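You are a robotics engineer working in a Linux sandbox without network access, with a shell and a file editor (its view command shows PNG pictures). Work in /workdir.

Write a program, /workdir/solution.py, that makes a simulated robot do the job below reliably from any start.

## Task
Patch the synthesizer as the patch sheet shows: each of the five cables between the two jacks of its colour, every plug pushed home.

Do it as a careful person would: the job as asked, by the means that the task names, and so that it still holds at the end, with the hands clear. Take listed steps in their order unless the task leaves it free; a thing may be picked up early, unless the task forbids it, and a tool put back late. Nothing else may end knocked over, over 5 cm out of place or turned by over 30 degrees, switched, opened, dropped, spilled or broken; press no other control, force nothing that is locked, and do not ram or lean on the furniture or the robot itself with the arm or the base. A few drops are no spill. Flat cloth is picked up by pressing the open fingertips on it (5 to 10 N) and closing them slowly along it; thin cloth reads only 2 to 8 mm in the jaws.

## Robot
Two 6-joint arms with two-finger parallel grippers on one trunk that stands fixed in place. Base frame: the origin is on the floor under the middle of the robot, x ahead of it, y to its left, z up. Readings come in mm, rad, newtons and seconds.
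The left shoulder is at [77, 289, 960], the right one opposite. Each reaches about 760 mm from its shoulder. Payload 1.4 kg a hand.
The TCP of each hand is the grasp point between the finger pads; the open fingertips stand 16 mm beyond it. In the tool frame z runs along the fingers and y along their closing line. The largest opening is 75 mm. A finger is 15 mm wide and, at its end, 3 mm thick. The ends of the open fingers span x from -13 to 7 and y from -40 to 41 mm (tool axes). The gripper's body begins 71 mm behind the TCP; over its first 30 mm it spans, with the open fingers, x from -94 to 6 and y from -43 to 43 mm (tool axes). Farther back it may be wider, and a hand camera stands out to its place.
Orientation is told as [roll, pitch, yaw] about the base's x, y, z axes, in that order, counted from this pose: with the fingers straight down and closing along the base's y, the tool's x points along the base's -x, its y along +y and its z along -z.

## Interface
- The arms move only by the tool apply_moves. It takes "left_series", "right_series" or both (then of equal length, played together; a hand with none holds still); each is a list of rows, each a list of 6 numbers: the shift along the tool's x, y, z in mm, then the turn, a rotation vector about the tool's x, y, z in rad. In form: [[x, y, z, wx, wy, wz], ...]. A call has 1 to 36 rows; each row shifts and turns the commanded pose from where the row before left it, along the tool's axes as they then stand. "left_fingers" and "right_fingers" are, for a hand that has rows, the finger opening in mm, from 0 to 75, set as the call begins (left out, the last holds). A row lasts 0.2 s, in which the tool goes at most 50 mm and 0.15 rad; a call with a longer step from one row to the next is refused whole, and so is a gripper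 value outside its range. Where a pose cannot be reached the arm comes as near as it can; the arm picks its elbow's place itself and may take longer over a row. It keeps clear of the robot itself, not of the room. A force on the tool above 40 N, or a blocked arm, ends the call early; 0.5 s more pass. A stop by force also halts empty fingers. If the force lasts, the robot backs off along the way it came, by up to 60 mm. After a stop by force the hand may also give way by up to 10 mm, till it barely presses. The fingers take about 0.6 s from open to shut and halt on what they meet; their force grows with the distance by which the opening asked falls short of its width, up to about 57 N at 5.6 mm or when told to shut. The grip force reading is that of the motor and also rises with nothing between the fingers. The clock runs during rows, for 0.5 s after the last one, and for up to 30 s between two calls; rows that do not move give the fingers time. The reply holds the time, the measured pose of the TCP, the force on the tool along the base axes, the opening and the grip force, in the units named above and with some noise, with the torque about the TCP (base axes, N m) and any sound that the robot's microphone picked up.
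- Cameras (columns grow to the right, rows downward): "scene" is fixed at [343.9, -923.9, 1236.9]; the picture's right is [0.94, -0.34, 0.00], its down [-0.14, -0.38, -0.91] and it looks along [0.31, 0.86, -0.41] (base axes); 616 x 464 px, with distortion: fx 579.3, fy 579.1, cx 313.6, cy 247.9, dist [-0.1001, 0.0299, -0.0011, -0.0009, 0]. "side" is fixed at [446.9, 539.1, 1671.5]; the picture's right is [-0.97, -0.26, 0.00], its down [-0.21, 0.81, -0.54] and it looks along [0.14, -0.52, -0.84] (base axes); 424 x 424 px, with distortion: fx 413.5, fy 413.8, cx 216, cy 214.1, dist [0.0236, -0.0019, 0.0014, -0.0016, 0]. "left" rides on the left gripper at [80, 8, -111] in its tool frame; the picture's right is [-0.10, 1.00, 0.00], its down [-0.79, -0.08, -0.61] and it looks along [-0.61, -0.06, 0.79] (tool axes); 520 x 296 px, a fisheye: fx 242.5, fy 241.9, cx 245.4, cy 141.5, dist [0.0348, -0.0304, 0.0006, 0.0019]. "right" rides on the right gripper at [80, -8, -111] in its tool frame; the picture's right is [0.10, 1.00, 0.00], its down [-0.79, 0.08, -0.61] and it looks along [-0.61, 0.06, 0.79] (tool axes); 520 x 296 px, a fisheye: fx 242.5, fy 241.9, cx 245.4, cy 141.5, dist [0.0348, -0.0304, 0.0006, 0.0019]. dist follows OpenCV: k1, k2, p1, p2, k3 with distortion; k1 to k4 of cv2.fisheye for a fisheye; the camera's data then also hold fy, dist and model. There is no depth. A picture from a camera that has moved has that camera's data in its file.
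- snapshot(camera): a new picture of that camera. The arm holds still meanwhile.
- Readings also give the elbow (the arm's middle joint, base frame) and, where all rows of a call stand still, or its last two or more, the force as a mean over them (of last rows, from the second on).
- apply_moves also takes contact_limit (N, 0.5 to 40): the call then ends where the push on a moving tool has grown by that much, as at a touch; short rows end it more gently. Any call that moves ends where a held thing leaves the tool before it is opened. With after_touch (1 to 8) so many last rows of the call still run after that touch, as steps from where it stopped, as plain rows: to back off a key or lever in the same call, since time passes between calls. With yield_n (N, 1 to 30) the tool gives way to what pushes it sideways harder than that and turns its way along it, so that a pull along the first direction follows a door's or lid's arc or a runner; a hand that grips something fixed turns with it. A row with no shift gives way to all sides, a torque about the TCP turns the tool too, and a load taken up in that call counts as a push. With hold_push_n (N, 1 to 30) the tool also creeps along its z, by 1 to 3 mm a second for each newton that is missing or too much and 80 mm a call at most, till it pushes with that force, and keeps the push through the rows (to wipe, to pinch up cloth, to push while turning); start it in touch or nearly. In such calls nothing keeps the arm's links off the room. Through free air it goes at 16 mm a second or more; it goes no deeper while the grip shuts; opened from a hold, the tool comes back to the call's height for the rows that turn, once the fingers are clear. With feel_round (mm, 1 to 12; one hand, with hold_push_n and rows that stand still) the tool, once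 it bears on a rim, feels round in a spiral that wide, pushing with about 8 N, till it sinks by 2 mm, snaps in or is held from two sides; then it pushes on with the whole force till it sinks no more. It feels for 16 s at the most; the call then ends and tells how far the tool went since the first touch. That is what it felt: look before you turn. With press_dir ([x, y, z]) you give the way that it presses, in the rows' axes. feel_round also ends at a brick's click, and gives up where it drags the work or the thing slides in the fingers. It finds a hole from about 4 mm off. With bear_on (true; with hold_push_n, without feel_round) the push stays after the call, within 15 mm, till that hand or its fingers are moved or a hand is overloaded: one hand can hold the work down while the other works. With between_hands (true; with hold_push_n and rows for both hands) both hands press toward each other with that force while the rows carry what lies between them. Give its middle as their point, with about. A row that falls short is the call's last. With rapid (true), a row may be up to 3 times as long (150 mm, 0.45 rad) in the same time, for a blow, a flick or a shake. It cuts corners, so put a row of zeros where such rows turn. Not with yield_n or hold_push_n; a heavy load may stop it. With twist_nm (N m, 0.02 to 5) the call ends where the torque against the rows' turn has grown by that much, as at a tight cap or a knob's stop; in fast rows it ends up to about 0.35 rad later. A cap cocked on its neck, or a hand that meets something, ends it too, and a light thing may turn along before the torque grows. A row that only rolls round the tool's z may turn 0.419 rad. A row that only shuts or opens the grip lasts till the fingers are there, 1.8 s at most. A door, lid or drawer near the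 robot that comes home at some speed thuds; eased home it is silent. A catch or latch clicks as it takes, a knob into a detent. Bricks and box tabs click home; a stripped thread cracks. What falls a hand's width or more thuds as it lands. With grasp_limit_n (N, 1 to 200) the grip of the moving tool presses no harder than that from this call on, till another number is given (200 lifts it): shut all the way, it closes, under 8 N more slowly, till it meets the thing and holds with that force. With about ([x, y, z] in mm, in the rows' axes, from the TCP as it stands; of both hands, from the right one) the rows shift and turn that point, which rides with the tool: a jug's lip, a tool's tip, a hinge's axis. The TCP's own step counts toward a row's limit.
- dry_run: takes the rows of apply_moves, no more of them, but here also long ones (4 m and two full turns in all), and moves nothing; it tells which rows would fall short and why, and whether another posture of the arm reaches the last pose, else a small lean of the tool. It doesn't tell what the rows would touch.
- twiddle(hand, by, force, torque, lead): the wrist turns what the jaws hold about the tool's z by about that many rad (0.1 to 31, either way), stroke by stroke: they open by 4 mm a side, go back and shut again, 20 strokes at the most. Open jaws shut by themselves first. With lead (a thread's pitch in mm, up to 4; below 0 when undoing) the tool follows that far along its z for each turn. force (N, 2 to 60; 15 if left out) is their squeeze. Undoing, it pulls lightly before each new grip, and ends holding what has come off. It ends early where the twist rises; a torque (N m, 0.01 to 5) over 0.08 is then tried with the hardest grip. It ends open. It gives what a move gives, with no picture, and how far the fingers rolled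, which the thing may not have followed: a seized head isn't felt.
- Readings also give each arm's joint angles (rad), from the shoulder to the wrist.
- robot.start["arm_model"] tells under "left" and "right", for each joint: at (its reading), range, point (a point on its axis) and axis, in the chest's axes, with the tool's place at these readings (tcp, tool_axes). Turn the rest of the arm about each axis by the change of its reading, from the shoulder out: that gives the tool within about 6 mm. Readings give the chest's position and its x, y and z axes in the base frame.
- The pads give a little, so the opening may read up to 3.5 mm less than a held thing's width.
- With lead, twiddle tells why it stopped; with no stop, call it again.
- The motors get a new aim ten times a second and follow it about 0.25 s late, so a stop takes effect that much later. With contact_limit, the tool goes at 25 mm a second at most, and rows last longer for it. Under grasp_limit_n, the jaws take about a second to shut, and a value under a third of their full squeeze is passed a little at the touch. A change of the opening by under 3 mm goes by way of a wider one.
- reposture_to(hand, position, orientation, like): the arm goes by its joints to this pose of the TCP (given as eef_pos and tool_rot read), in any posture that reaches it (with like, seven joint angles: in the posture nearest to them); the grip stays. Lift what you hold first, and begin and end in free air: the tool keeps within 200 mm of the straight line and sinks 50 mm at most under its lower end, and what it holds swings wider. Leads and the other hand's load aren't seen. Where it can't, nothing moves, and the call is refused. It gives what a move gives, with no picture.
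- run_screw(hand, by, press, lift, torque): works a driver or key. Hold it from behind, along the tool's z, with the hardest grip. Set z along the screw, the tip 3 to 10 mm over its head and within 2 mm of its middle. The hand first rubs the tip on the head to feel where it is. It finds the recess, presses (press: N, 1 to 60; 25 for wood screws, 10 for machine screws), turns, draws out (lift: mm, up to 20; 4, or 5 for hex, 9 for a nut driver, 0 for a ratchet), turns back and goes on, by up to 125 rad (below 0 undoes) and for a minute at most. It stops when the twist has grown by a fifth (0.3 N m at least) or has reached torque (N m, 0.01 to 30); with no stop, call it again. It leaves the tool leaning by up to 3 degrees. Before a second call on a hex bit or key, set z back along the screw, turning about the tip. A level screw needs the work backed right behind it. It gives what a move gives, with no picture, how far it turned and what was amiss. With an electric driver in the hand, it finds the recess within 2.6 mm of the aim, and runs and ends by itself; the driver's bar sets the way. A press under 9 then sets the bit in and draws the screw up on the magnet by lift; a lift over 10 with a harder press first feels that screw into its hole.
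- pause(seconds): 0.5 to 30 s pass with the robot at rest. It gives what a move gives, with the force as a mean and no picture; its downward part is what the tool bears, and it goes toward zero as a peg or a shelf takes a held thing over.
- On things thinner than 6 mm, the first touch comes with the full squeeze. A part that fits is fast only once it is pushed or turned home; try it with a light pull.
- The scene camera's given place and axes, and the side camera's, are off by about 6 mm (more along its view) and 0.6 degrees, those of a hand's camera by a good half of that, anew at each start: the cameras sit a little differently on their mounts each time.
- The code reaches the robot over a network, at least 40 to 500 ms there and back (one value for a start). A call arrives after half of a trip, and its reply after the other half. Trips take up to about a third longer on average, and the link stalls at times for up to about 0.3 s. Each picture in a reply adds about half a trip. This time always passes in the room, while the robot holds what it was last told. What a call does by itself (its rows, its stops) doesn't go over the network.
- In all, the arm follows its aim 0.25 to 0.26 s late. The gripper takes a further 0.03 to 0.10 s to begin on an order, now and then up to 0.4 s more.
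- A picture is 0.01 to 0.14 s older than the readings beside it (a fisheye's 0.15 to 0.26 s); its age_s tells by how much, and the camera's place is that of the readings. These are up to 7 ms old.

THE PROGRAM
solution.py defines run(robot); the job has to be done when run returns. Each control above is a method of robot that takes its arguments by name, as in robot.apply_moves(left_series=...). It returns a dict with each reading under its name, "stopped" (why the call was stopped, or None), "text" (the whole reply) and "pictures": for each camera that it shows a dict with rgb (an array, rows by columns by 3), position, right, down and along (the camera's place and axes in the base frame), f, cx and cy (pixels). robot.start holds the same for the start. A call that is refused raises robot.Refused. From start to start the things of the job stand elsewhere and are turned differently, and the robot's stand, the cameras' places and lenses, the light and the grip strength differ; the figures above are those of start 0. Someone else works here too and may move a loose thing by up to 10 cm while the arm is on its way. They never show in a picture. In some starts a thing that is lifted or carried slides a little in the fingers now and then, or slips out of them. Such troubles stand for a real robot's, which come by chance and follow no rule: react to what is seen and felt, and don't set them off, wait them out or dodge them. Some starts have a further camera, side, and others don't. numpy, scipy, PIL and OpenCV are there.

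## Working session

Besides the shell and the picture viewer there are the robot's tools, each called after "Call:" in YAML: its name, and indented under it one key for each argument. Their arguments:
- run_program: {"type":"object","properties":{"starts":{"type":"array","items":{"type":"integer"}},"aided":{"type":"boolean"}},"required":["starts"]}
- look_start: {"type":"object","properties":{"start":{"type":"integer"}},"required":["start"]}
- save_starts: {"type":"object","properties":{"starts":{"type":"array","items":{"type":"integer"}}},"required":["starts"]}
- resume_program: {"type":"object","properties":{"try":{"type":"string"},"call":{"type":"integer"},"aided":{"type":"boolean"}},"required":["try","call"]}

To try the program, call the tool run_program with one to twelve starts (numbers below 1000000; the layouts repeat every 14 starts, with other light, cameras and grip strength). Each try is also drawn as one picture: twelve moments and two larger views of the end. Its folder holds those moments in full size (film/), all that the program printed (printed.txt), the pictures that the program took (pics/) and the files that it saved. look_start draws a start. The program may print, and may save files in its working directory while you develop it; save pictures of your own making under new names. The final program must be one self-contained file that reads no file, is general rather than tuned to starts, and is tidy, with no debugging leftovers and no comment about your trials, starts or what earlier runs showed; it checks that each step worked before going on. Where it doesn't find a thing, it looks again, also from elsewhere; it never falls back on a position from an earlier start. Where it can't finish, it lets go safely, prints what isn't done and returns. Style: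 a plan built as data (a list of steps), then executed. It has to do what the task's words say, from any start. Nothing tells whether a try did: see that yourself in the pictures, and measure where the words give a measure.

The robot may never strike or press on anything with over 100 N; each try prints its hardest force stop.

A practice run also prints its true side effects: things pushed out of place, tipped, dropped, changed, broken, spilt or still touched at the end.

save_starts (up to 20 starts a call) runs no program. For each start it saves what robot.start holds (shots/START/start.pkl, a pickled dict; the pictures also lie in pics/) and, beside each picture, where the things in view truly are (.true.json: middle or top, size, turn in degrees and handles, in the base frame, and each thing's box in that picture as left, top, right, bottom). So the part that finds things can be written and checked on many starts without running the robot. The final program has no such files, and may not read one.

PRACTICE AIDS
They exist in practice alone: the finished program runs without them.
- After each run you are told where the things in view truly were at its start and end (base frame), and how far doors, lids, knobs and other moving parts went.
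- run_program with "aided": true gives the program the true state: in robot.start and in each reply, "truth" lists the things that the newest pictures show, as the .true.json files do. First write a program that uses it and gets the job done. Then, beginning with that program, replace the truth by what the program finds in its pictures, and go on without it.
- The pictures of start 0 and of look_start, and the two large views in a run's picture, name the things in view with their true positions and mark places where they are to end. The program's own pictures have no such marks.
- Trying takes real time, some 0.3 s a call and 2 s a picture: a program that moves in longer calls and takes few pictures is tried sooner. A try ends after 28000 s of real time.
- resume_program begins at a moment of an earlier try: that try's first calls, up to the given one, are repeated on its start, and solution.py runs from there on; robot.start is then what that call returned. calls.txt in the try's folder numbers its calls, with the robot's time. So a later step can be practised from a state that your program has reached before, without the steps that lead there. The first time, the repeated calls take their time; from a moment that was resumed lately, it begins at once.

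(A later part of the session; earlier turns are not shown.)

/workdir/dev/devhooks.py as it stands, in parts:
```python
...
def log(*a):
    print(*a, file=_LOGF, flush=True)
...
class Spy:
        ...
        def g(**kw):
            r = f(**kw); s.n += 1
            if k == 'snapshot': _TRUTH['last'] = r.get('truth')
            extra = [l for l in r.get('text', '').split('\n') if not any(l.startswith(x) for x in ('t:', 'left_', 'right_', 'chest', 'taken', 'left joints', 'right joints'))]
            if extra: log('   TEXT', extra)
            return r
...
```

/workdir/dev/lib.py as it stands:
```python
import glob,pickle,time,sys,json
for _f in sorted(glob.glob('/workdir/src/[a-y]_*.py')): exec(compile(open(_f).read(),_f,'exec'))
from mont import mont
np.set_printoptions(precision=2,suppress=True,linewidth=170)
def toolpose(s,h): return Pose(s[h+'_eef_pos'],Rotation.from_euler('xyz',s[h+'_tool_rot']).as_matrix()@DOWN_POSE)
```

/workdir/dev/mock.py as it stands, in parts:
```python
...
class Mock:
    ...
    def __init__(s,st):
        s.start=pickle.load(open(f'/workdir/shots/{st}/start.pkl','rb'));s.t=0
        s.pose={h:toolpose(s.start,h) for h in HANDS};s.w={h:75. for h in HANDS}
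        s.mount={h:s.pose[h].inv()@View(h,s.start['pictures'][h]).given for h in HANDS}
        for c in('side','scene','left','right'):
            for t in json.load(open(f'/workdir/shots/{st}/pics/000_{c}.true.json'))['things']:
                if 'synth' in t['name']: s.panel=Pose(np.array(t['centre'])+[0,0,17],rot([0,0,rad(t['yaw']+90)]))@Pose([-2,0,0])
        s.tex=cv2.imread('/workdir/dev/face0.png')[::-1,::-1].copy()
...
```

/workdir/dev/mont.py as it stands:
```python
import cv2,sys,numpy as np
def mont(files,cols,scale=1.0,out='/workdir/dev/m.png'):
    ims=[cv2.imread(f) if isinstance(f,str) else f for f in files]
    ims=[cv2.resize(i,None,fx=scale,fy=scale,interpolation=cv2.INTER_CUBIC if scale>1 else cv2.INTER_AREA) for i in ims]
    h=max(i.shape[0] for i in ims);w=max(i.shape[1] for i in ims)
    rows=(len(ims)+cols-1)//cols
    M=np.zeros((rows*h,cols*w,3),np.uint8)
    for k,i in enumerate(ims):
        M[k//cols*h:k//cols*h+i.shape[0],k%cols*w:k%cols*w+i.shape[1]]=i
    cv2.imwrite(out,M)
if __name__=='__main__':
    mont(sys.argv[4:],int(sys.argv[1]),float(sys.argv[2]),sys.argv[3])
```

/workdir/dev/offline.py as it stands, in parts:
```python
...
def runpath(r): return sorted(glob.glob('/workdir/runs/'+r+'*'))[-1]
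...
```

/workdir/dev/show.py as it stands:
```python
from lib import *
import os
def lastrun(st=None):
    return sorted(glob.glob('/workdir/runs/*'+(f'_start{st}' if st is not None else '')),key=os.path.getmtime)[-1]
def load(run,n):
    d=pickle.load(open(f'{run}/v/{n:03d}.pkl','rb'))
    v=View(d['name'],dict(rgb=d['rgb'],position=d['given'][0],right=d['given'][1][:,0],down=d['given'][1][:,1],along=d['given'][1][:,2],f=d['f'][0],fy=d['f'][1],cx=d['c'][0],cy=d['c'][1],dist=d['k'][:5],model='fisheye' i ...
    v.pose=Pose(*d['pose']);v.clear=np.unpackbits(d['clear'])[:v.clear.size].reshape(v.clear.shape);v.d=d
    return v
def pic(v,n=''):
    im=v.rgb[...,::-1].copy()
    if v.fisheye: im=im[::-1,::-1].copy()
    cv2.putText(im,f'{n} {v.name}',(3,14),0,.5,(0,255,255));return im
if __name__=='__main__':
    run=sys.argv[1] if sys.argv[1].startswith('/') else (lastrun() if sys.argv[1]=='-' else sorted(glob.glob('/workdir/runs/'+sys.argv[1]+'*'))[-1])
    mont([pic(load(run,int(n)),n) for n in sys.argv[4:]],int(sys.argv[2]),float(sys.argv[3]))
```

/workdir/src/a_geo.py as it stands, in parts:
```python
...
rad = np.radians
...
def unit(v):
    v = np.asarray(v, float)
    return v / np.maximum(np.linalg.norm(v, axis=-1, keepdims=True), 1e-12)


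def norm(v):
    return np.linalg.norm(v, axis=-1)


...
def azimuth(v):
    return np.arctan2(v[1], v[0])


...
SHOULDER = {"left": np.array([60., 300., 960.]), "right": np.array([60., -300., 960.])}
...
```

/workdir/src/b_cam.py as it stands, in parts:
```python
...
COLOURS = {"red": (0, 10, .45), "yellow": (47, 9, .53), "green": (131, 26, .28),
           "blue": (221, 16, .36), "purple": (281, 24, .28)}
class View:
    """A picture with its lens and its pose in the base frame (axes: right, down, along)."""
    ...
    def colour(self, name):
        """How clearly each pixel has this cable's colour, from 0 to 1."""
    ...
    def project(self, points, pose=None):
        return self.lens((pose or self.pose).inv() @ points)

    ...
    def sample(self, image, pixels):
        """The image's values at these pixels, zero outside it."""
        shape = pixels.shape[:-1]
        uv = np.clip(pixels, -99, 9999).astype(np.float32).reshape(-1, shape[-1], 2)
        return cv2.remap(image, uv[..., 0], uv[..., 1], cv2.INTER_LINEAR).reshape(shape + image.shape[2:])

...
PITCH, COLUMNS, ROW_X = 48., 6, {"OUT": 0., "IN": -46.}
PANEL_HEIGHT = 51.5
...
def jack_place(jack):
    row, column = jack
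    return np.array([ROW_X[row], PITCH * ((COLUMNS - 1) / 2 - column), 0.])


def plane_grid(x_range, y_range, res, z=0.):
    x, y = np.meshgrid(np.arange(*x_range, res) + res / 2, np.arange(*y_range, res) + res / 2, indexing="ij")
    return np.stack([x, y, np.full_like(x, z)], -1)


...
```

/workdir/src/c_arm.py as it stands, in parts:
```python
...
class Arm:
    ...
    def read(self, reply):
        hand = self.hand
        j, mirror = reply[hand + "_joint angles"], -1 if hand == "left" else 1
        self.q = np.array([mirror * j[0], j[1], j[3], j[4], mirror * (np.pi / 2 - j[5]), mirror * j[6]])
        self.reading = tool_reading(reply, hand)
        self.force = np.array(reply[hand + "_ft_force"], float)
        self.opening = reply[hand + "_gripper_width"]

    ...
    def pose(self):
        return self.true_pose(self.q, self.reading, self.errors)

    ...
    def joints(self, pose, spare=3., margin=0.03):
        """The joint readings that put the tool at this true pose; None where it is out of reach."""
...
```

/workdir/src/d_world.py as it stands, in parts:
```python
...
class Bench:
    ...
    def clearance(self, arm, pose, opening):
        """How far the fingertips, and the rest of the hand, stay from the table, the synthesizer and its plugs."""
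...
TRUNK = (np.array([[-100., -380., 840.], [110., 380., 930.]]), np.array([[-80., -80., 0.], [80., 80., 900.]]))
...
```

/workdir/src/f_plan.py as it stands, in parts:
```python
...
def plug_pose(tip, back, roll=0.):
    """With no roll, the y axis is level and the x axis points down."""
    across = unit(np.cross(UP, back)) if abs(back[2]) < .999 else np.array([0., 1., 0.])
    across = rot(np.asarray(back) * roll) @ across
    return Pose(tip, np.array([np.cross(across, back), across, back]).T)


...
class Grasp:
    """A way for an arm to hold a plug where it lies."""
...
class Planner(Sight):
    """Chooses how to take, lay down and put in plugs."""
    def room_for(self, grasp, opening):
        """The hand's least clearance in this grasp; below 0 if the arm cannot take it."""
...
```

View /workdir/dev/m.png

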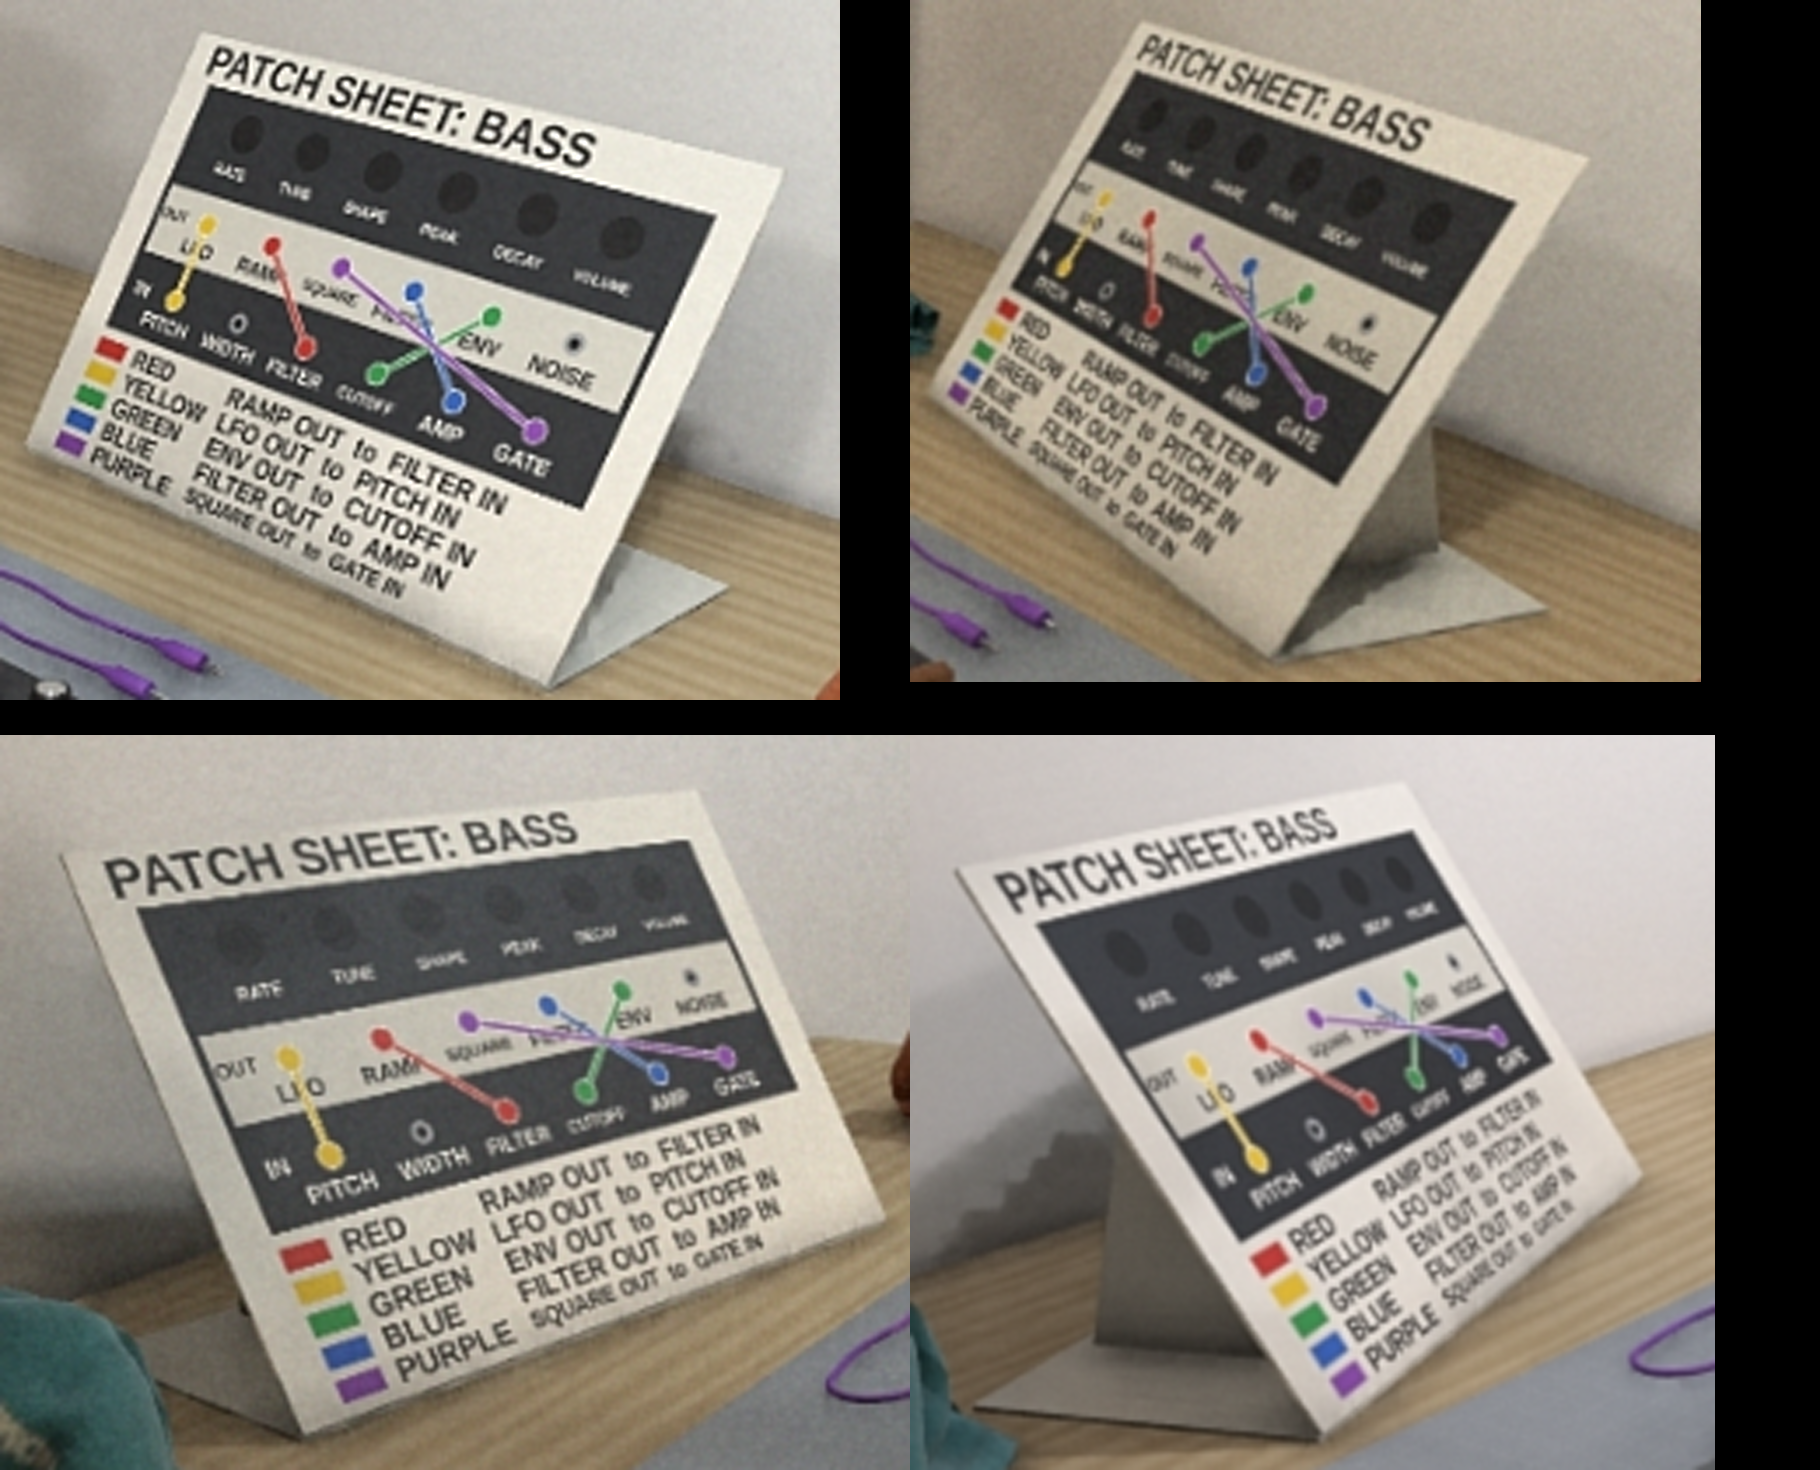

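```bash
cd /workdir; cat > src/e_sheet.py <<'EOF'

# ---------------------------------------------------------------- the patch sheet

# The corners of the panel's dark face, as the sheet draws it (panel frame).
DRAWN_FACE = np.float32([[76, 160], [76, -160], [-72, -160], [-72, 160]])
JACKS = list(itertools.product(ROW_X, range(COLUMNS)))


def dark_outlines(view):
    """The outlines of dark shapes, alone and in close pairs."""
    grey = cv2.GaussianBlur(view.rgb.max(-1), (0, 0), 0.7)
    for level in range(50, 170, 15):
        dark = cv2.morphologyEx((grey < level).astype(np.uint8), cv2.MORPH_OPEN, np.ones((3, 3)))
        shapes = [c[:, 0] for c in cv2.findContours(dark, cv2.RETR_LIST, cv2.CHAIN_APPROX_SIMPLE)[0]
                  if 250 < cv2.contourArea(c) < dark.size / 5]
        yield from shapes
        for a, b in itertools.combinations(shapes, 2):
            if norm(a.mean(0) - b.mean(0)) < norm(np.ptp(a, axis=0)):
                yield np.vstack([a, b])


def read_drawing(view):
    """The two jacks of each colour in the sheet's drawing of the panel; None unless it reads clearly."""
    disc = np.array([[0, 0], [2.5, 0], [-2.5, 0], [0, 2.5], [0, -2.5]])
    dots = np.array([jack_place(jack)[:2] + disc for jack in JACKS])
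    best = (.45, None)
    for outline in dark_outlines(view):
        rays = view.rays(cv2.convexHull(outline)[:, 0])
        axes = plug_pose(view.pose.p, unit(rays.mean(0))).R
        flat = np.float32(500 * (rays @ axes)[:, :2] / (rays @ axes)[:, 2:])
        hull = cv2.convexHull(flat)
        rough = cv2.approxPolyDP(hull, .015 * cv2.arcLength(hull, True), True)[:, 0]
        if len(rough) < 4:
            continue
        corners = max(map(np.array, itertools.combinations(rough, 4)), key=cv2.contourArea)
        if cv2.contourArea(corners) < .85 * cv2.contourArea(hull):
            continue
        for turn in range(4):
            warp = cv2.getPerspectiveTransform(DRAWN_FACE, np.roll(corners, turn, 0))
            places = cv2.perspectiveTransform(dots, warp) / 500
            pixels = view.project(view.pose.p + np.dstack([places, np.ones(dots.shape[:2])]) @ axes.T)
            shown = {colour: view.sample(view.colour(colour), pixels).mean(1) for colour in COLOURS}
            ranks = {colour: np.argsort(-values) for colour, values in shown.items()}
            margin = min(shown[colour][rank[1]] - shown[colour][rank[2]] for colour, rank in ranks.items())
            if margin > best[0] and len({i for rank in ranks.values() for i in rank[:2]}) == 2 * len(COLOURS):
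                best = (margin, {colour: [JACKS[i] for i in sorted(rank[:2])] for colour, rank in ranks.items()})
    log("sheet", view.name, best)  # DEV
    return best[1]
EOF
cd dev; cat > t12.py <<'EOF'
from offline import *
for st in range(14):
    s=pickle.load(open(f'/workdir/shots/{st}/start.pkl','rb'))
    for c in s['pictures']:
        t=time.time();lib.log=lambda *a:print(st,a[1],round(a[2][0],2),a[2][1] and ' '.join(k[0]+''.join(j[0][0]+str(j[1]) for j in v) for k,v in a[2][1].items()),round(time.time()-t,2)) if a[2][1] or a[1]=='scene' else 0
        read_drawing(View(c,s['pictures'][c]))
for n in range(1,19):
    st=n;t=time.time();read_drawing(load(runpath('009'),n))
EOF
python3 t12.py
```

```text
0 scene 0.74 rO1I2 yO0I0 gO4I3 bO3I4 pO2I5 0.22
0 side 0.49 rO1I2 yO0I0 gO4I3 bO3I4 pO2I5 0.13
1 scene 0.68 rO1I2 yO0I0 gO4I3 bO3I4 pO2I5 0.24
2 scene 0.61 rO1I2 yO0I0 gO4I3 bO3I4 pO2I5 0.24
3 scene 0.45 None 0.19
4 scene 0.45 None 0.26
5 scene 0.45 None 0.24
5 side 0.67 rO1I2 yO0I0 gO4I3 bO3I4 pO2I5 0.12
6 scene 0.71 rO1I2 yO0I0 gO4I3 bO3I4 pO2I5 0.28
6 side 0.63 rO1I2 yO0I0 gO4I3 bO3I4 pO2I5 0.13
7 scene 0.94 rO1I2 yO0I0 gO4I3 bO3I4 pO2I5 0.23
8 scene 0.74 rO1I2 yO0I0 gO4I3 bO3I4 pO2I5 0.17
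9 scene 0.45 None 0.24
9 side 0.59 rO1I2 yO0I0 gO4I3 bO3I4 pO2I5 0.11
10 scene 0.79 rO1I2 yO0I0 gO4I3 bO3I4 pO2I5 0.24
10 side 0.48 rO1I2 yO0I0 gO4I3 bO3I4 pO2I5 0.17
11 scene 0.7 rO1I2 yO0I0 gO4I3 bO3I4 pO2I5 0.25
11 side 0.49 rO1I2 yO0I0 gO4I3 bO3I4 pO2I5 0.13
12 scene 0.6 rO1I2 yO0I0 gO4I3 bO3I4 pO2I5 0.18
13 scene 0.66 rO1I2 yO0I0 gO4I3 bO3I4 pO2I5 0.28
1 scene 0.73 rO1I2 yO0I0 gO4I3 bO3I4 pO2I5 0.22
10 side 0.51 rO1I2 yO0I0 gO4I3 bO3I4 pO2I5 0.12
16 side 0.48 rO1I2 yO0I0 gO4I3 bO3I4 pO2I5 0.12
18 side 0.49 rO1I2 yO0I0 gO4I3 bO3I4 pO2I5 0.14
```

```bash
cd /workdir/dev; cat > t13.py <<'EOF'
from offline import *
import lib
src=open('/workdir/src/e_sheet.py').read().replace("best = (.45, None)","best = (.0, None)").replace("                best = (margin,","                KEEP[:]=[warp,axes];best = (margin,")
lib.KEEP=[];exec(src,lib.__dict__);lib.log=lambda *a:print(a[2][0])
ims=[]
for st in (3,4,5,9,7,12,10,2):
    s=pickle.load(open(f'/workdir/shots/{st}/start.pkl','rb'));v=View('scene',s['pictures']['scene']);lib.read_drawing(v)
    warp,axes=lib.KEEP;g=plane_grid((-90,90),(-180,180),.5)[::-1,::-1,:2].copy()
    pl=cv2.perspectiveTransform(g,warp)/500;px=v.project(v.pose.p+np.dstack([pl,np.ones(g.shape[:2])])@axes.T)
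    im=v.sample(v.rgb,px)[...,::-1].copy()
    for j in JACKS: p=jack_place(j);cv2.circle(im,(int((180-p[1])*2),int((90-p[0])*2)),5,(255,255,0))
    ims.append(im)
mont(ims,2,1)
EOF
python3 t13.py
```

```text
0.3242283
0.38022226
0.3998533
0.33057895
0.9411663
0.6022259
0.7909677
0.6146261
```

View /workdir/dev/m.png

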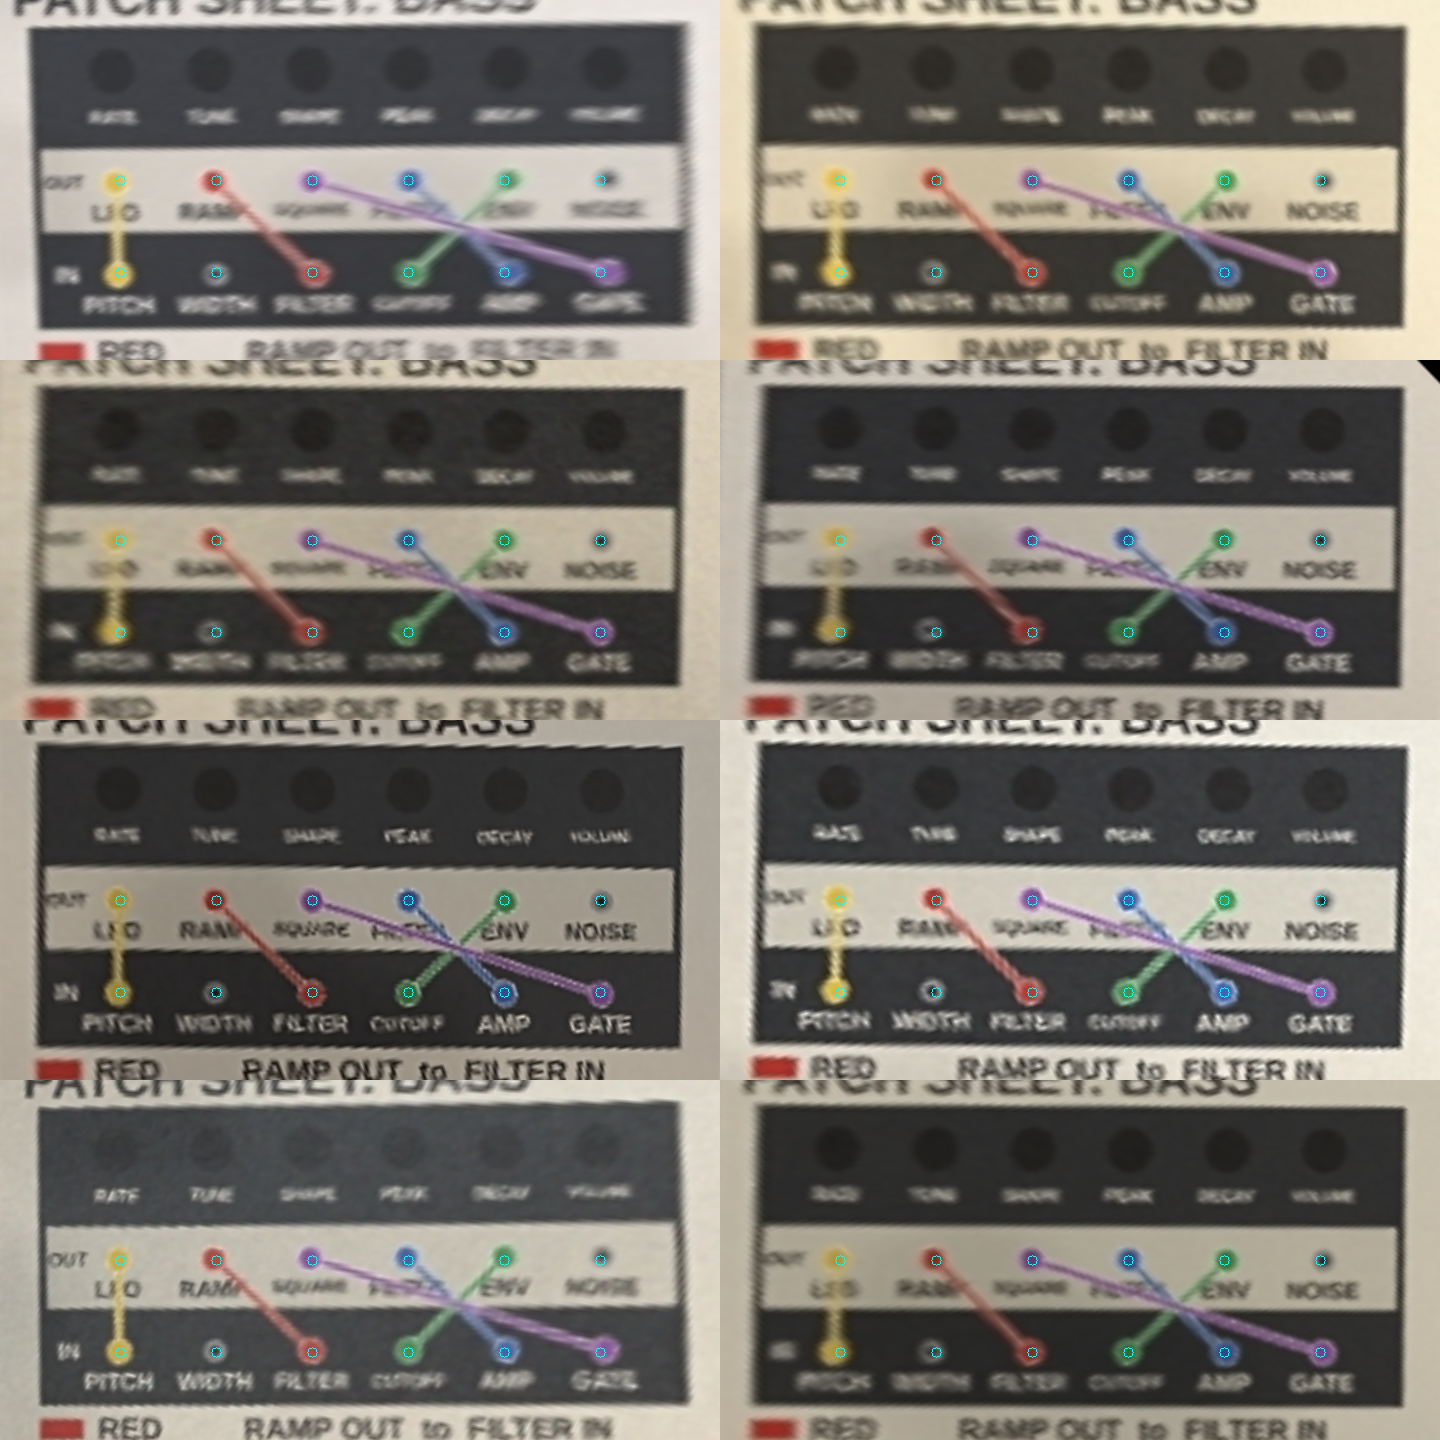

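```bash
cd /workdir; sed -i 's/disc = np.array(\[\[0, 0\], \[2.5, 0\], \[-2.5, 0\], \[0, 2.5\], \[0, -2.5\]\])/disc = np.array([[0, 0], [1.5, 0], [-1.5, 0], [0, 1.5], [0, -1.5]])/; s/best = (.45, None)/best = (.3, None)/' src/e_sheet.py; cd dev; python3 t12.py | grep scene | cut -c1-60; cat > t14.py <<'EOF'
from mock import *
import lib
lib.log=lambda *a:None
for st in (0,1,6,8,10,11,12):
    m=Mock(st);b=Planner(m);b.panel=m.panel;P=b.panel
    print('start',st,P.p,round(np.degrees(azimuth(P.R[:,0]))))
    def opts(name,tip,back,radius,op):
        out={}
        for arm,sign,lean,roll in itertools.product(b.arms.values(),(1,-1),range(40,151,5),range(-45,46,5)):
            if norm(tip-SHOULDER[arm.hand])>820: continue
            g=Grasp(b,arm,tip,back,sign*rad(lean),rad(roll),radius)
            room=b.room_for(g,op)
            if room>=0: out.setdefault(arm.hand[0],[]).append((abs(roll),-round(room),sign*lean,round(g.bite,1)))
        print('   ',name,{h:(len(v),min(v)) for h,v in out.items()})
    z=-PANEL_HEIGHT
    opts('N',P@[165,-104,z+6],P.R@[0,1,0],6,26)
    opts('F',P@[209,-104,z+6],P.R@[0,1,0],6,26)
    for nm,p,d in (('near leg -40',(165,-40),(0,1)),('near leg 60',(165,60),(0,1)),('bend45',(172,98),(.7,.7)),('apex',(187,105),(1,0))):
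        d=np.r_[unit(d),0];opts(nm,P@(np.r_[p,z+2]-27*d),P.R@d,2,16)
EOF
python3 t14.py
```

```text
0 scene 0.87 rO1I2 yO0I0 gO4I3 bO3I4 pO2I5 0.22
1 scene 0.84 rO1I2 yO0I0 gO4I3 bO3I4 pO2I5 0.24
2 scene 0.74 rO1I2 yO0I0 gO4I3 bO3I4 pO2I5 0.24
3 scene 0.38 rO1I2 yO0I0 gO4I3 bO3I4 pO2I5 0.2
4 scene 0.58 rO1I2 yO0I0 gO4I3 bO3I4 pO2I5 0.24
5 scene 0.5 rO1I2 yO0I0 gO4I3 bO3I4 pO2I5 0.24
6 scene 0.87 rO1I2 yO0I0 gO4I3 bO3I4 pO2I5 0.25
7 scene 0.99 rO1I2 yO0I0 gO4I3 bO3I4 pO2I5 0.21
8 scene 0.86 rO1I2 yO0I0 gO4I3 bO3I4 pO2I5 0.15
9 scene 0.38 rO1I2 yO0I0 gO4I3 bO3I4 pO2I5 0.2
10 scene 0.9 rO1I2 yO0I0 gO4I3 bO3I4 pO2I5 0.19
11 scene 0.82 rO1I2 yO0I0 gO4I3 bO3I4 pO2I5 0.2
12 scene 0.7 rO1I2 yO0I0 gO4I3 bO3I4 pO2I5 0.14
13 scene 0.77 rO1I2 yO0I0 gO4I3 bO3I4 pO2I5 0.22
1 scene 0.86 rO1I2 yO0I0 gO4I3 bO3I4 pO2I5 0.18
start 0 [526.  -5. 794.] 0
    N {'r': (13, (30, -4, 120, np.float64(1.7)))}
    F {}
    near leg -40 {}
    near leg 60 {}
    bend45 {}
    apex {}Traceback (most recent call last):
  File "/workdir/dev/t14.py", line 5, in <module>
    m=Mock(st);b=Planner(m);b.panel=m.panel;P=b.panel
                                    ^^^^^^^
AttributeError: 'Mock' object has no attribute 'panel'
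```

```bash
cd /workdir/dev; python3 - <<'EOF'
import json,glob
for st in range(14):
    got={}
    for f in glob.glob(f'/workdir/shots/{st}/pics/000_*.true.json'):
        for t in json.load(open(f))['things']:
            if 'synth' in t['name']: got=t
    print(st,got.get('centre'),got.get('yaw'))
EOF
sed -i "s/        for c in('side','scene','left','right'):/        for c in s.start['pictures']:/" mock.py; cat /workdir/shots/1/pics/000_scene.true.json | head -c 1500
```

```text
0 [528.0, -5.0, 777.0] -90.0
1 None None
2 [525.0, -50.0, 777.0] -90.0
3 [522.0, -44.0, 777.0] -90.0
4 [523.0, -48.0, 777.0] -89.0
5 [524.0, -48.0, 777.0] -89.0
6 [530.0, -87.0, 777.0] -89.0
7 [525.0, -50.0, 777.0] -90.0
8 [465.0, 99.0, 777.0] -134.0
9 [528.0, -48.0, 777.0] -89.0
10 [528.0, 56.0, 777.0] -87.0
11 [525.0, -150.0, 777.0] -90.0
12 [468.0, -93.0, 777.0] -45.0
13 [525.0, -50.0, 777.0] -90.0
{"time_s": 0.0, "things": [{"name": "red patch cable", "centre": [579.0, 285.0, 746.0], "corners": [[492.0, 263.0, 750.0], [649.0, 269.0, 746.0], [648.0, 300.0, 746.0], [492.0, 307.0, 750.0]], "top_z": 750.0, "box": [227, 233, 292, 245]}, {"name": "red patch plug", "centre": [470.0, 307.0, 750.0], "size": [12.0, 12.0, 48.0], "yaw": -90.0, "tilt": 90, "foot_top_z": [744.0, 756.0], "box": [205, 237, 227, 244]}, {"name": "red patch plug", "centre": [470.0, 263.0, 750.0], "size": [12.0, 12.0, 48.0], "yaw": -90.0, "tilt": 90, "foot_top_z": [744.0, 756.0], "box": [213, 243, 234, 249]}, {"name": "yellow patch cable", "centre": [579.0, 190.0, 746.0], "corners": [[492.0, 168.0, 750.0], [651.0, 177.0, 746.0], [649.0, 207.0, 746.0], [492.0, 212.0, 750.0]], "top_z": 750.0}, {"name": "yellow patch plug", "centre": [470.0, 212.0, 750.0], "size": [12.0, 12.0, 48.0], "yaw": -90.0, "tilt": 90, "foot_top_z": [744.0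, 756.0], "box": [221, 248, 238, 255]}, {"name": "yellow patch plug", "centre": [470.0, 168.0, 750.0], "size": [12.0, 12.0, 48.0], "yaw": -90.0, "tilt": 90, "foot_top_z": [744.0, 756.0], "box": [229, 254, 238, 261]}, {"name": "green patch cable", "centre": [579.0, -290.0, 746.0], "corners": [[492.0, -312.0, 750.0], [651.0, -303.0, 746.0], [650.0, -272.0, 746.0], [492.0, -268.0, 750.0]], "top_z": 750.0, "box": [377, 318, 480, 350]}, {"name": "green patch plug", "centre": [470.0, -268.0, 750.0], "size": [12.0, 12.0, 48.0], "yaw": -90.0, "tilt": 90, "foot_top_z": [744.0, 756.0], "box": 
```

```bash
cd /workdir/dev; cat > t14.py <<'EOF'
from mock import *
import lib
lib.log=lambda *a:None
for st in (0,2,6,8,10,11,12):
    m=Mock(st);b=Planner(m);b.panel=m.panel;P=b.panel
    print('start',st,P.p,round(np.degrees(azimuth(P.R[:,0]))))
    def opts(name,tip,back,radius,op):
        out={};reach={}
        for arm,sign,lean,roll in itertools.product(b.arms.values(),(1,-1),range(30,161,5),range(-60,61,5)):
            if norm(tip-SHOULDER[arm.hand])>820: continue
            g=Grasp(b,arm,tip,back,sign*rad(lean),rad(roll),radius)
            if arm.joints(g.tool) is None: continue
            tips,rest=b.clearance(arm,g.tool,op)
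            reach.setdefault(arm.hand[0],[]).append((abs(roll),sign*lean,round(rest),round(float(g.bite),1)))
        print('   ',name,{h:(len(v),min(v),'clear',min([o for o in v if o[2]>3],default=None)) for h,v in reach.items()})
    z=-PANEL_HEIGHT
    opts('N',P@[165,-104,z+6],P.R@[0,1,0],6,26)
    opts('F',P@[209,-104,z+6],P.R@[0,1,0],6,26)
    for nm,p,d in (('near leg -40',(165,-40),(0,1)),('near leg 60',(165,60),(0,1)),('bend45',(174,98),(.7,.7)),('apex',(185,104),(1,0))):
        d=np.r_[unit(d),0];opts(nm,P@(np.r_[p,z+2]-27*d),P.R@d,2,16)
EOF
python3 t14.py
```

```text
start 0 [526.  -5. 794.] 0
    N {'l': (54, (45, -50, -9, -0.5), 'clear', None), 'r': (205, (30, -120, -2, 1.7), 'clear', (30, -115, 6, 1.7))}
    F {'r': (108, (40, 115, 22, 0.3), 'clear', (40, 115, 22, 0.3))}
    near leg -40 {'l': (93, (40, -55, -6, -1.6), 'clear', None), 'r': (183, (30, -115, 5, -0.6), 'clear', (30, -115, 5, -0.6))}
    near leg 60 {'l': (180, (30, -65, 8, -0.6), 'clear', (30, -65, 8, -0.6)), 'r': (91, (40, 130, -6, -1.6), 'clear', None)}
    bend45 {'l': (212, (20, 145, -31, 0.3), 'clear', (35, 105, 7, -1.1)), 'r': (20, (5, 160, -36, 1.6), 'clear', None)}
    apex {'l': (126, (0, 140, -38, 2.0), 'clear', None), 'r': (15, (40, 160, -34, -1.6), 'clear', None)}
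start 2 [523. -50. 794.] 0
    N {'l': (13, (55, -45, -20, -2.4), 'clear', None), 'r': (245, (25, -110, 15, 2.4), 'clear', (25, -110, 15, 2.4))}
    F {'r': (137, (35, 120, 24, 1.0), 'clear', (35, 120, 24, 1.0))}
    near leg -40 {'l': (52, (45, -50, -12, -2.2), 'clear', None), 'r': (223, (25, 125, 17, -0.1), 'clear', (25, 125, 17, -0.1))}
    near leg 60 {'l': (151, (30, -50, 6, -0.6), 'clear', (30, -50, 6, -0.6)), 'r': (145, (30, 140, 8, -0.6), 'clear', (30, 140, 8, -0.6))}
    bend45 {'l': (173, (30, 125, -15, -0.6), 'clear', (45, 95, 4, -2.2)), 'r': (59, (0, 155, -24, 2.0), 'clear', None)}
    apex {'l': (105, (0, 145, -33, 2.0), 'clear', None), 'r': (48, (10, 160, -38, 1.1), 'clear', None)}
start 6 [528. -87. 794.] 1
    N {'r': (241, (25, 115, 15, 2.4), 'clear', (25, 115, 15, 2.4))}
    F {'r': (132, (40, -110, 7, 0.3), 'clear', (40, -110, 7, 0.3))}
    near leg -40 {'l': (6, (60, -50, -27, -4.7), 'clear', None), 'r': (228, (25, 125, 17, -0.1), 'clear', (25, 125, 17, -0.1))}
    near leg 60 {'l': (111, (35, -50, -1, -1.1), 'clear', None), 'r': (165, (30, 130, 6, -0.6), 'clear', (30, 130, 6, -0.6))}
    bend45 {'l': (132, (35, 125, -14, -1.1), 'clear', None), 'r': (77, (0, 150, -19, 2.0), 'clear', None)}
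    apex {'l': (83, (0, 150, -28, 2.0), 'clear', None), 'r': (61, (0, 155, -33, 2.0), 'clear', None)}
start 8 [463.6 100.4 794. ] -44
    N {'l': (366, (15, -100, 28, 3.8), 'clear', (15, -100, 28, 3.8)), 'r': (301, (0, 100, 47, 6.0), 'clear', (0, 100, 47, 6.0))}
    F {'l': (259, (25, -95, 35, 2.4), 'clear', (25, -95, 35, 2.4)), 'r': (285, (0, 105, 52, 6.0), 'clear', (0, 105, 52, 6.0))}
    near leg -40 {'l': (363, (15, -105, 26, 0.7), 'clear', (15, -105, 26, 0.7)), 'r': (267, (0, 110, 51, 2.0), 'clear', (0, 110, 51, 2.0))}
    near leg 60 {'l': (311, (15, 130, 27, 0.7), 'clear', (15, 130, 27, 0.7)), 'r': (165, (0, 130, 41, 2.0), 'clear', (0, 130, 41, 2.0))}
    bend45 {'l': (166, (0, 130, -21, 2.0), 'clear', None), 'r': (105, (0, 145, -27, 2.0), 'clear', (35, 125, 12, -1.1))}
    apex {'l': (150, (0, 135, -25, 2.0), 'clear', None), 'r': (126, (40, -110, -18, -1.6), 'clear', (40, -95, 5, -1.6))}
start 10 [526.   55.9 794. ] 3
    N {'l': (115, (35, -50, 0, 1.0), 'clear', (35, -45, 4, 1.0)), 'r': (142, (35, 120, 4, 1.0), 'clear', (35, 120, 4, 1.0))}
    F {'l': (32, (50, -50, 4, -1.4), 'clear', (50, -50, 4, -1.4)), 'r': (43, (50, -100, 10, -1.4), 'clear', (50, -100, 10, -1.4))}
    near leg -40 {'l': (153, (30, -55, 9, -0.6), 'clear', (30, -55, 9, -0.6)), 'r': (112, (40, -120, -8, -1.6), 'clear', None)}
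    near leg 60 {'l': (233, (25, -65, 14, -0.1), 'clear', (25, -65, 14, -0.1)), 'r': (15, (55, 130, -23, -3.7), 'clear', None)}
    bend45 {'l': (272, (5, 160, -38, 1.6), 'clear', (25, 110, 9, -0.1))}
    apex {'l': (157, (0, 130, -12, 2.0), 'clear', None)}
start 11 [ 523. -150.  794.] 0
    N {'r': (283, (25, -110, 15, 2.4), 'clear', (25, -110, 15, 2.4))}
    F {'r': (175, (35, -100, 23, 1.0), 'clear', (35, -100, 23, 1.0))}
    near leg -40 {'r': (274, (25, -110, 13, -0.1), 'clear', (25, -110, 13, -0.1))}
    near leg 60 {'l': (52, (45, -50, -12, -2.2), 'clear', None), 'r': (223, (25, 125, 17, -0.1), 'clear', (25, 125, 17, -0.1))}
    bend45 {'l': (61, (45, 120, -14, -2.2), 'clear', None), 'r': (115, (0, 140, -26, 2.0), 'clear', None)}
    apex {'l': (52, (5, 160, -38, 1.6), 'clear', None), 'r': (99, (0, 145, -33, 2.0), 'clear', None)}
start 12 [466.6 -94.4 794. ] 45
    N {'l': (95, (0, -45, 30, 6.0), 'clear', (0, -45, 30, 6.0)), 'r': (263, (20, -65, 21, 3.1), 'clear', (20, -65, 21, 3.1))}
    F {'l': (77, (0, -40, 16, 6.0), 'clear', (0, -40, 16, 6.0)), 'r': (172, (30, -60, 28, 1.7), 'clear', (30, -60, 28, 1.7))}
    near leg -40 {'l': (139, (0, -55, 44, 2.0), 'clear', (0, -55, 44, 2.0)), 'r': (288, (20, -70, 20, 0.3), 'clear', (20, -70, 20, 0.3))}
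    near leg 60 {'l': (240, (0, -75, 52, 2.0), 'clear', (0, -75, 52, 2.0)), 'r': (341, (15, -70, 28, 0.7), 'clear', (15, -70, 28, 0.7))}
    bend45 {'l': (519, (0, -90, 14, 2.0), 'clear', (0, -90, 14, 2.0)), 'r': (236, (0, 130, -12, 2.0), 'clear', (10, 115, 11, 1.1))}
    apex {'l': (598, (0, -160, -60, 2.0), 'clear', (0, -95, 10, 2.0)), 'r': (207, (0, 120, -2, 2.0), 'clear', None)}
```

```bash
cd /workdir/dev; cat > t15.py <<'EOF'
from offline import *
ims=[]
for st,c in ((8,'scene'),(12,'scene'),(8,'side'),(12,'side')):
    s=pickle.load(open(f'/workdir/shots/{st}/start.pkl','rb'))
    if c not in s['pictures']: continue
    v=View(c,s['pictures'][c]);im=cv2.resize((255*(v.rgb[...,::-1]/255.)**.6).astype(np.uint8),None,fx=1.6,fy=1.6)
    for box in TRUNK:
        for ax in range(3):
            for i,j in itertools.product((0,1),(0,1)):
                o=[a for a in range(3) if a!=ax];P=np.zeros((30,3));P[:,ax]=np.linspace(*box[:,ax],30);P[:,o[0]]=box[i,o[0]];P[:,o[1]]=box[j,o[1]]
                cv2.polylines(im,[np.clip(v.project(P)*1.6,-2000,3000).astype(np.int32)],False,(0,255,255))
    ims.append(im)
mont(ims,2,1)
EOF
python3 t15.py
```

```text
(no output)
```

View /workdir/dev/m.png

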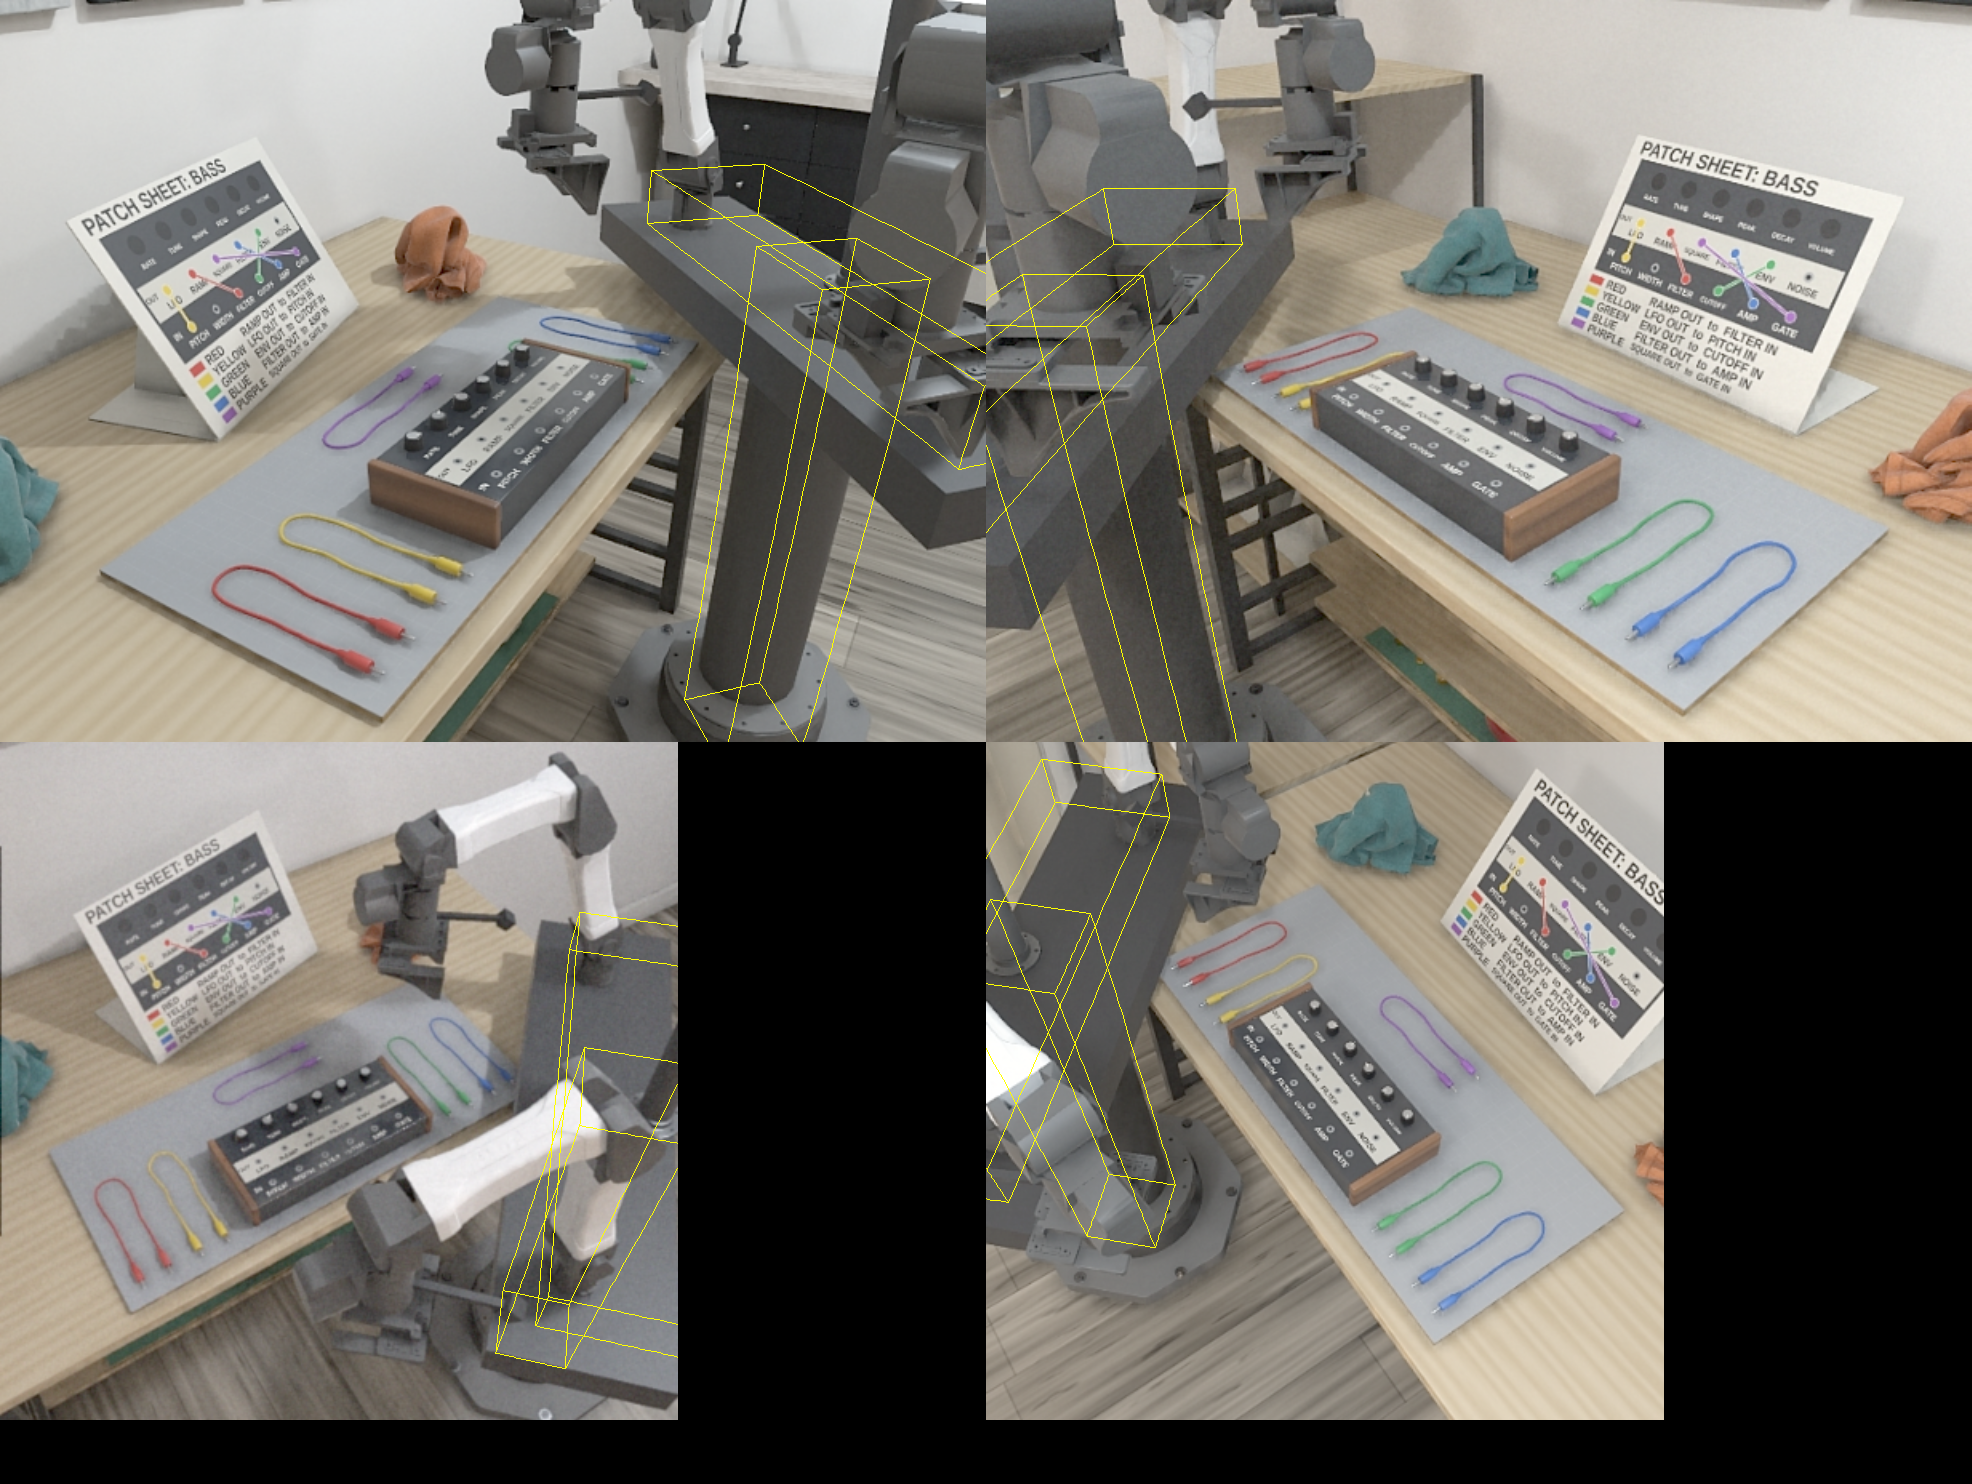

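```bash
cd /workdir/dev; cat > t16.py <<'EOF'
from offline import *
def V(st,c): return View(c,pickle.load(open(f'/workdir/shots/{st}/start.pkl','rb'))['pictures'][c])
def tri(*obs):
    A=np.zeros((3,3));b=np.zeros(3)
    for v,px in obs:
        d=v.rays(np.array([px])/1.6)[0];M=np.eye(3)-np.outer(d,d);A+=M;b+=M@v.pose.p
    p=np.linalg.solve(A,b);return p,[norm(v.project(p)*1.6-px).round(1) for v,px in obs]
s8,d8,s12,d12=V(8,'scene'),V(8,'side'),V(12,'scene'),V(12,'side')
print('right top',tri((s8,(603,207)),(d8,(541,179))))
print('left top',tri((s8,(945,490)),(d8,(486,612)),(s12,(1294-986,222)),(d12,(1203-986,788-742))))
print('left bottom',tri((s8,(928,548)),(s12,(1292-986,258))))
print('right bottom',tri((s8,(601,245)),(s12,(1030-986,627))))
EOF
python3 t16.py
```

```text
right top (array([ 171.04, -431.08,  857.43]), [np.float64(0.4), np.float64(0.3)])
left top (array([171.46, 436.42, 862.45]), [np.float64(7.8), np.float64(4.4), np.float64(5.8), np.float64(7.8)])
left bottom (array([173.05, 432.05, 800.14]), [np.float64(1.1), np.float64(0.6)])
right bottom (array([ 170.25, -427.67,  792.85]), [np.float64(1.9), np.float64(4.2)])
```

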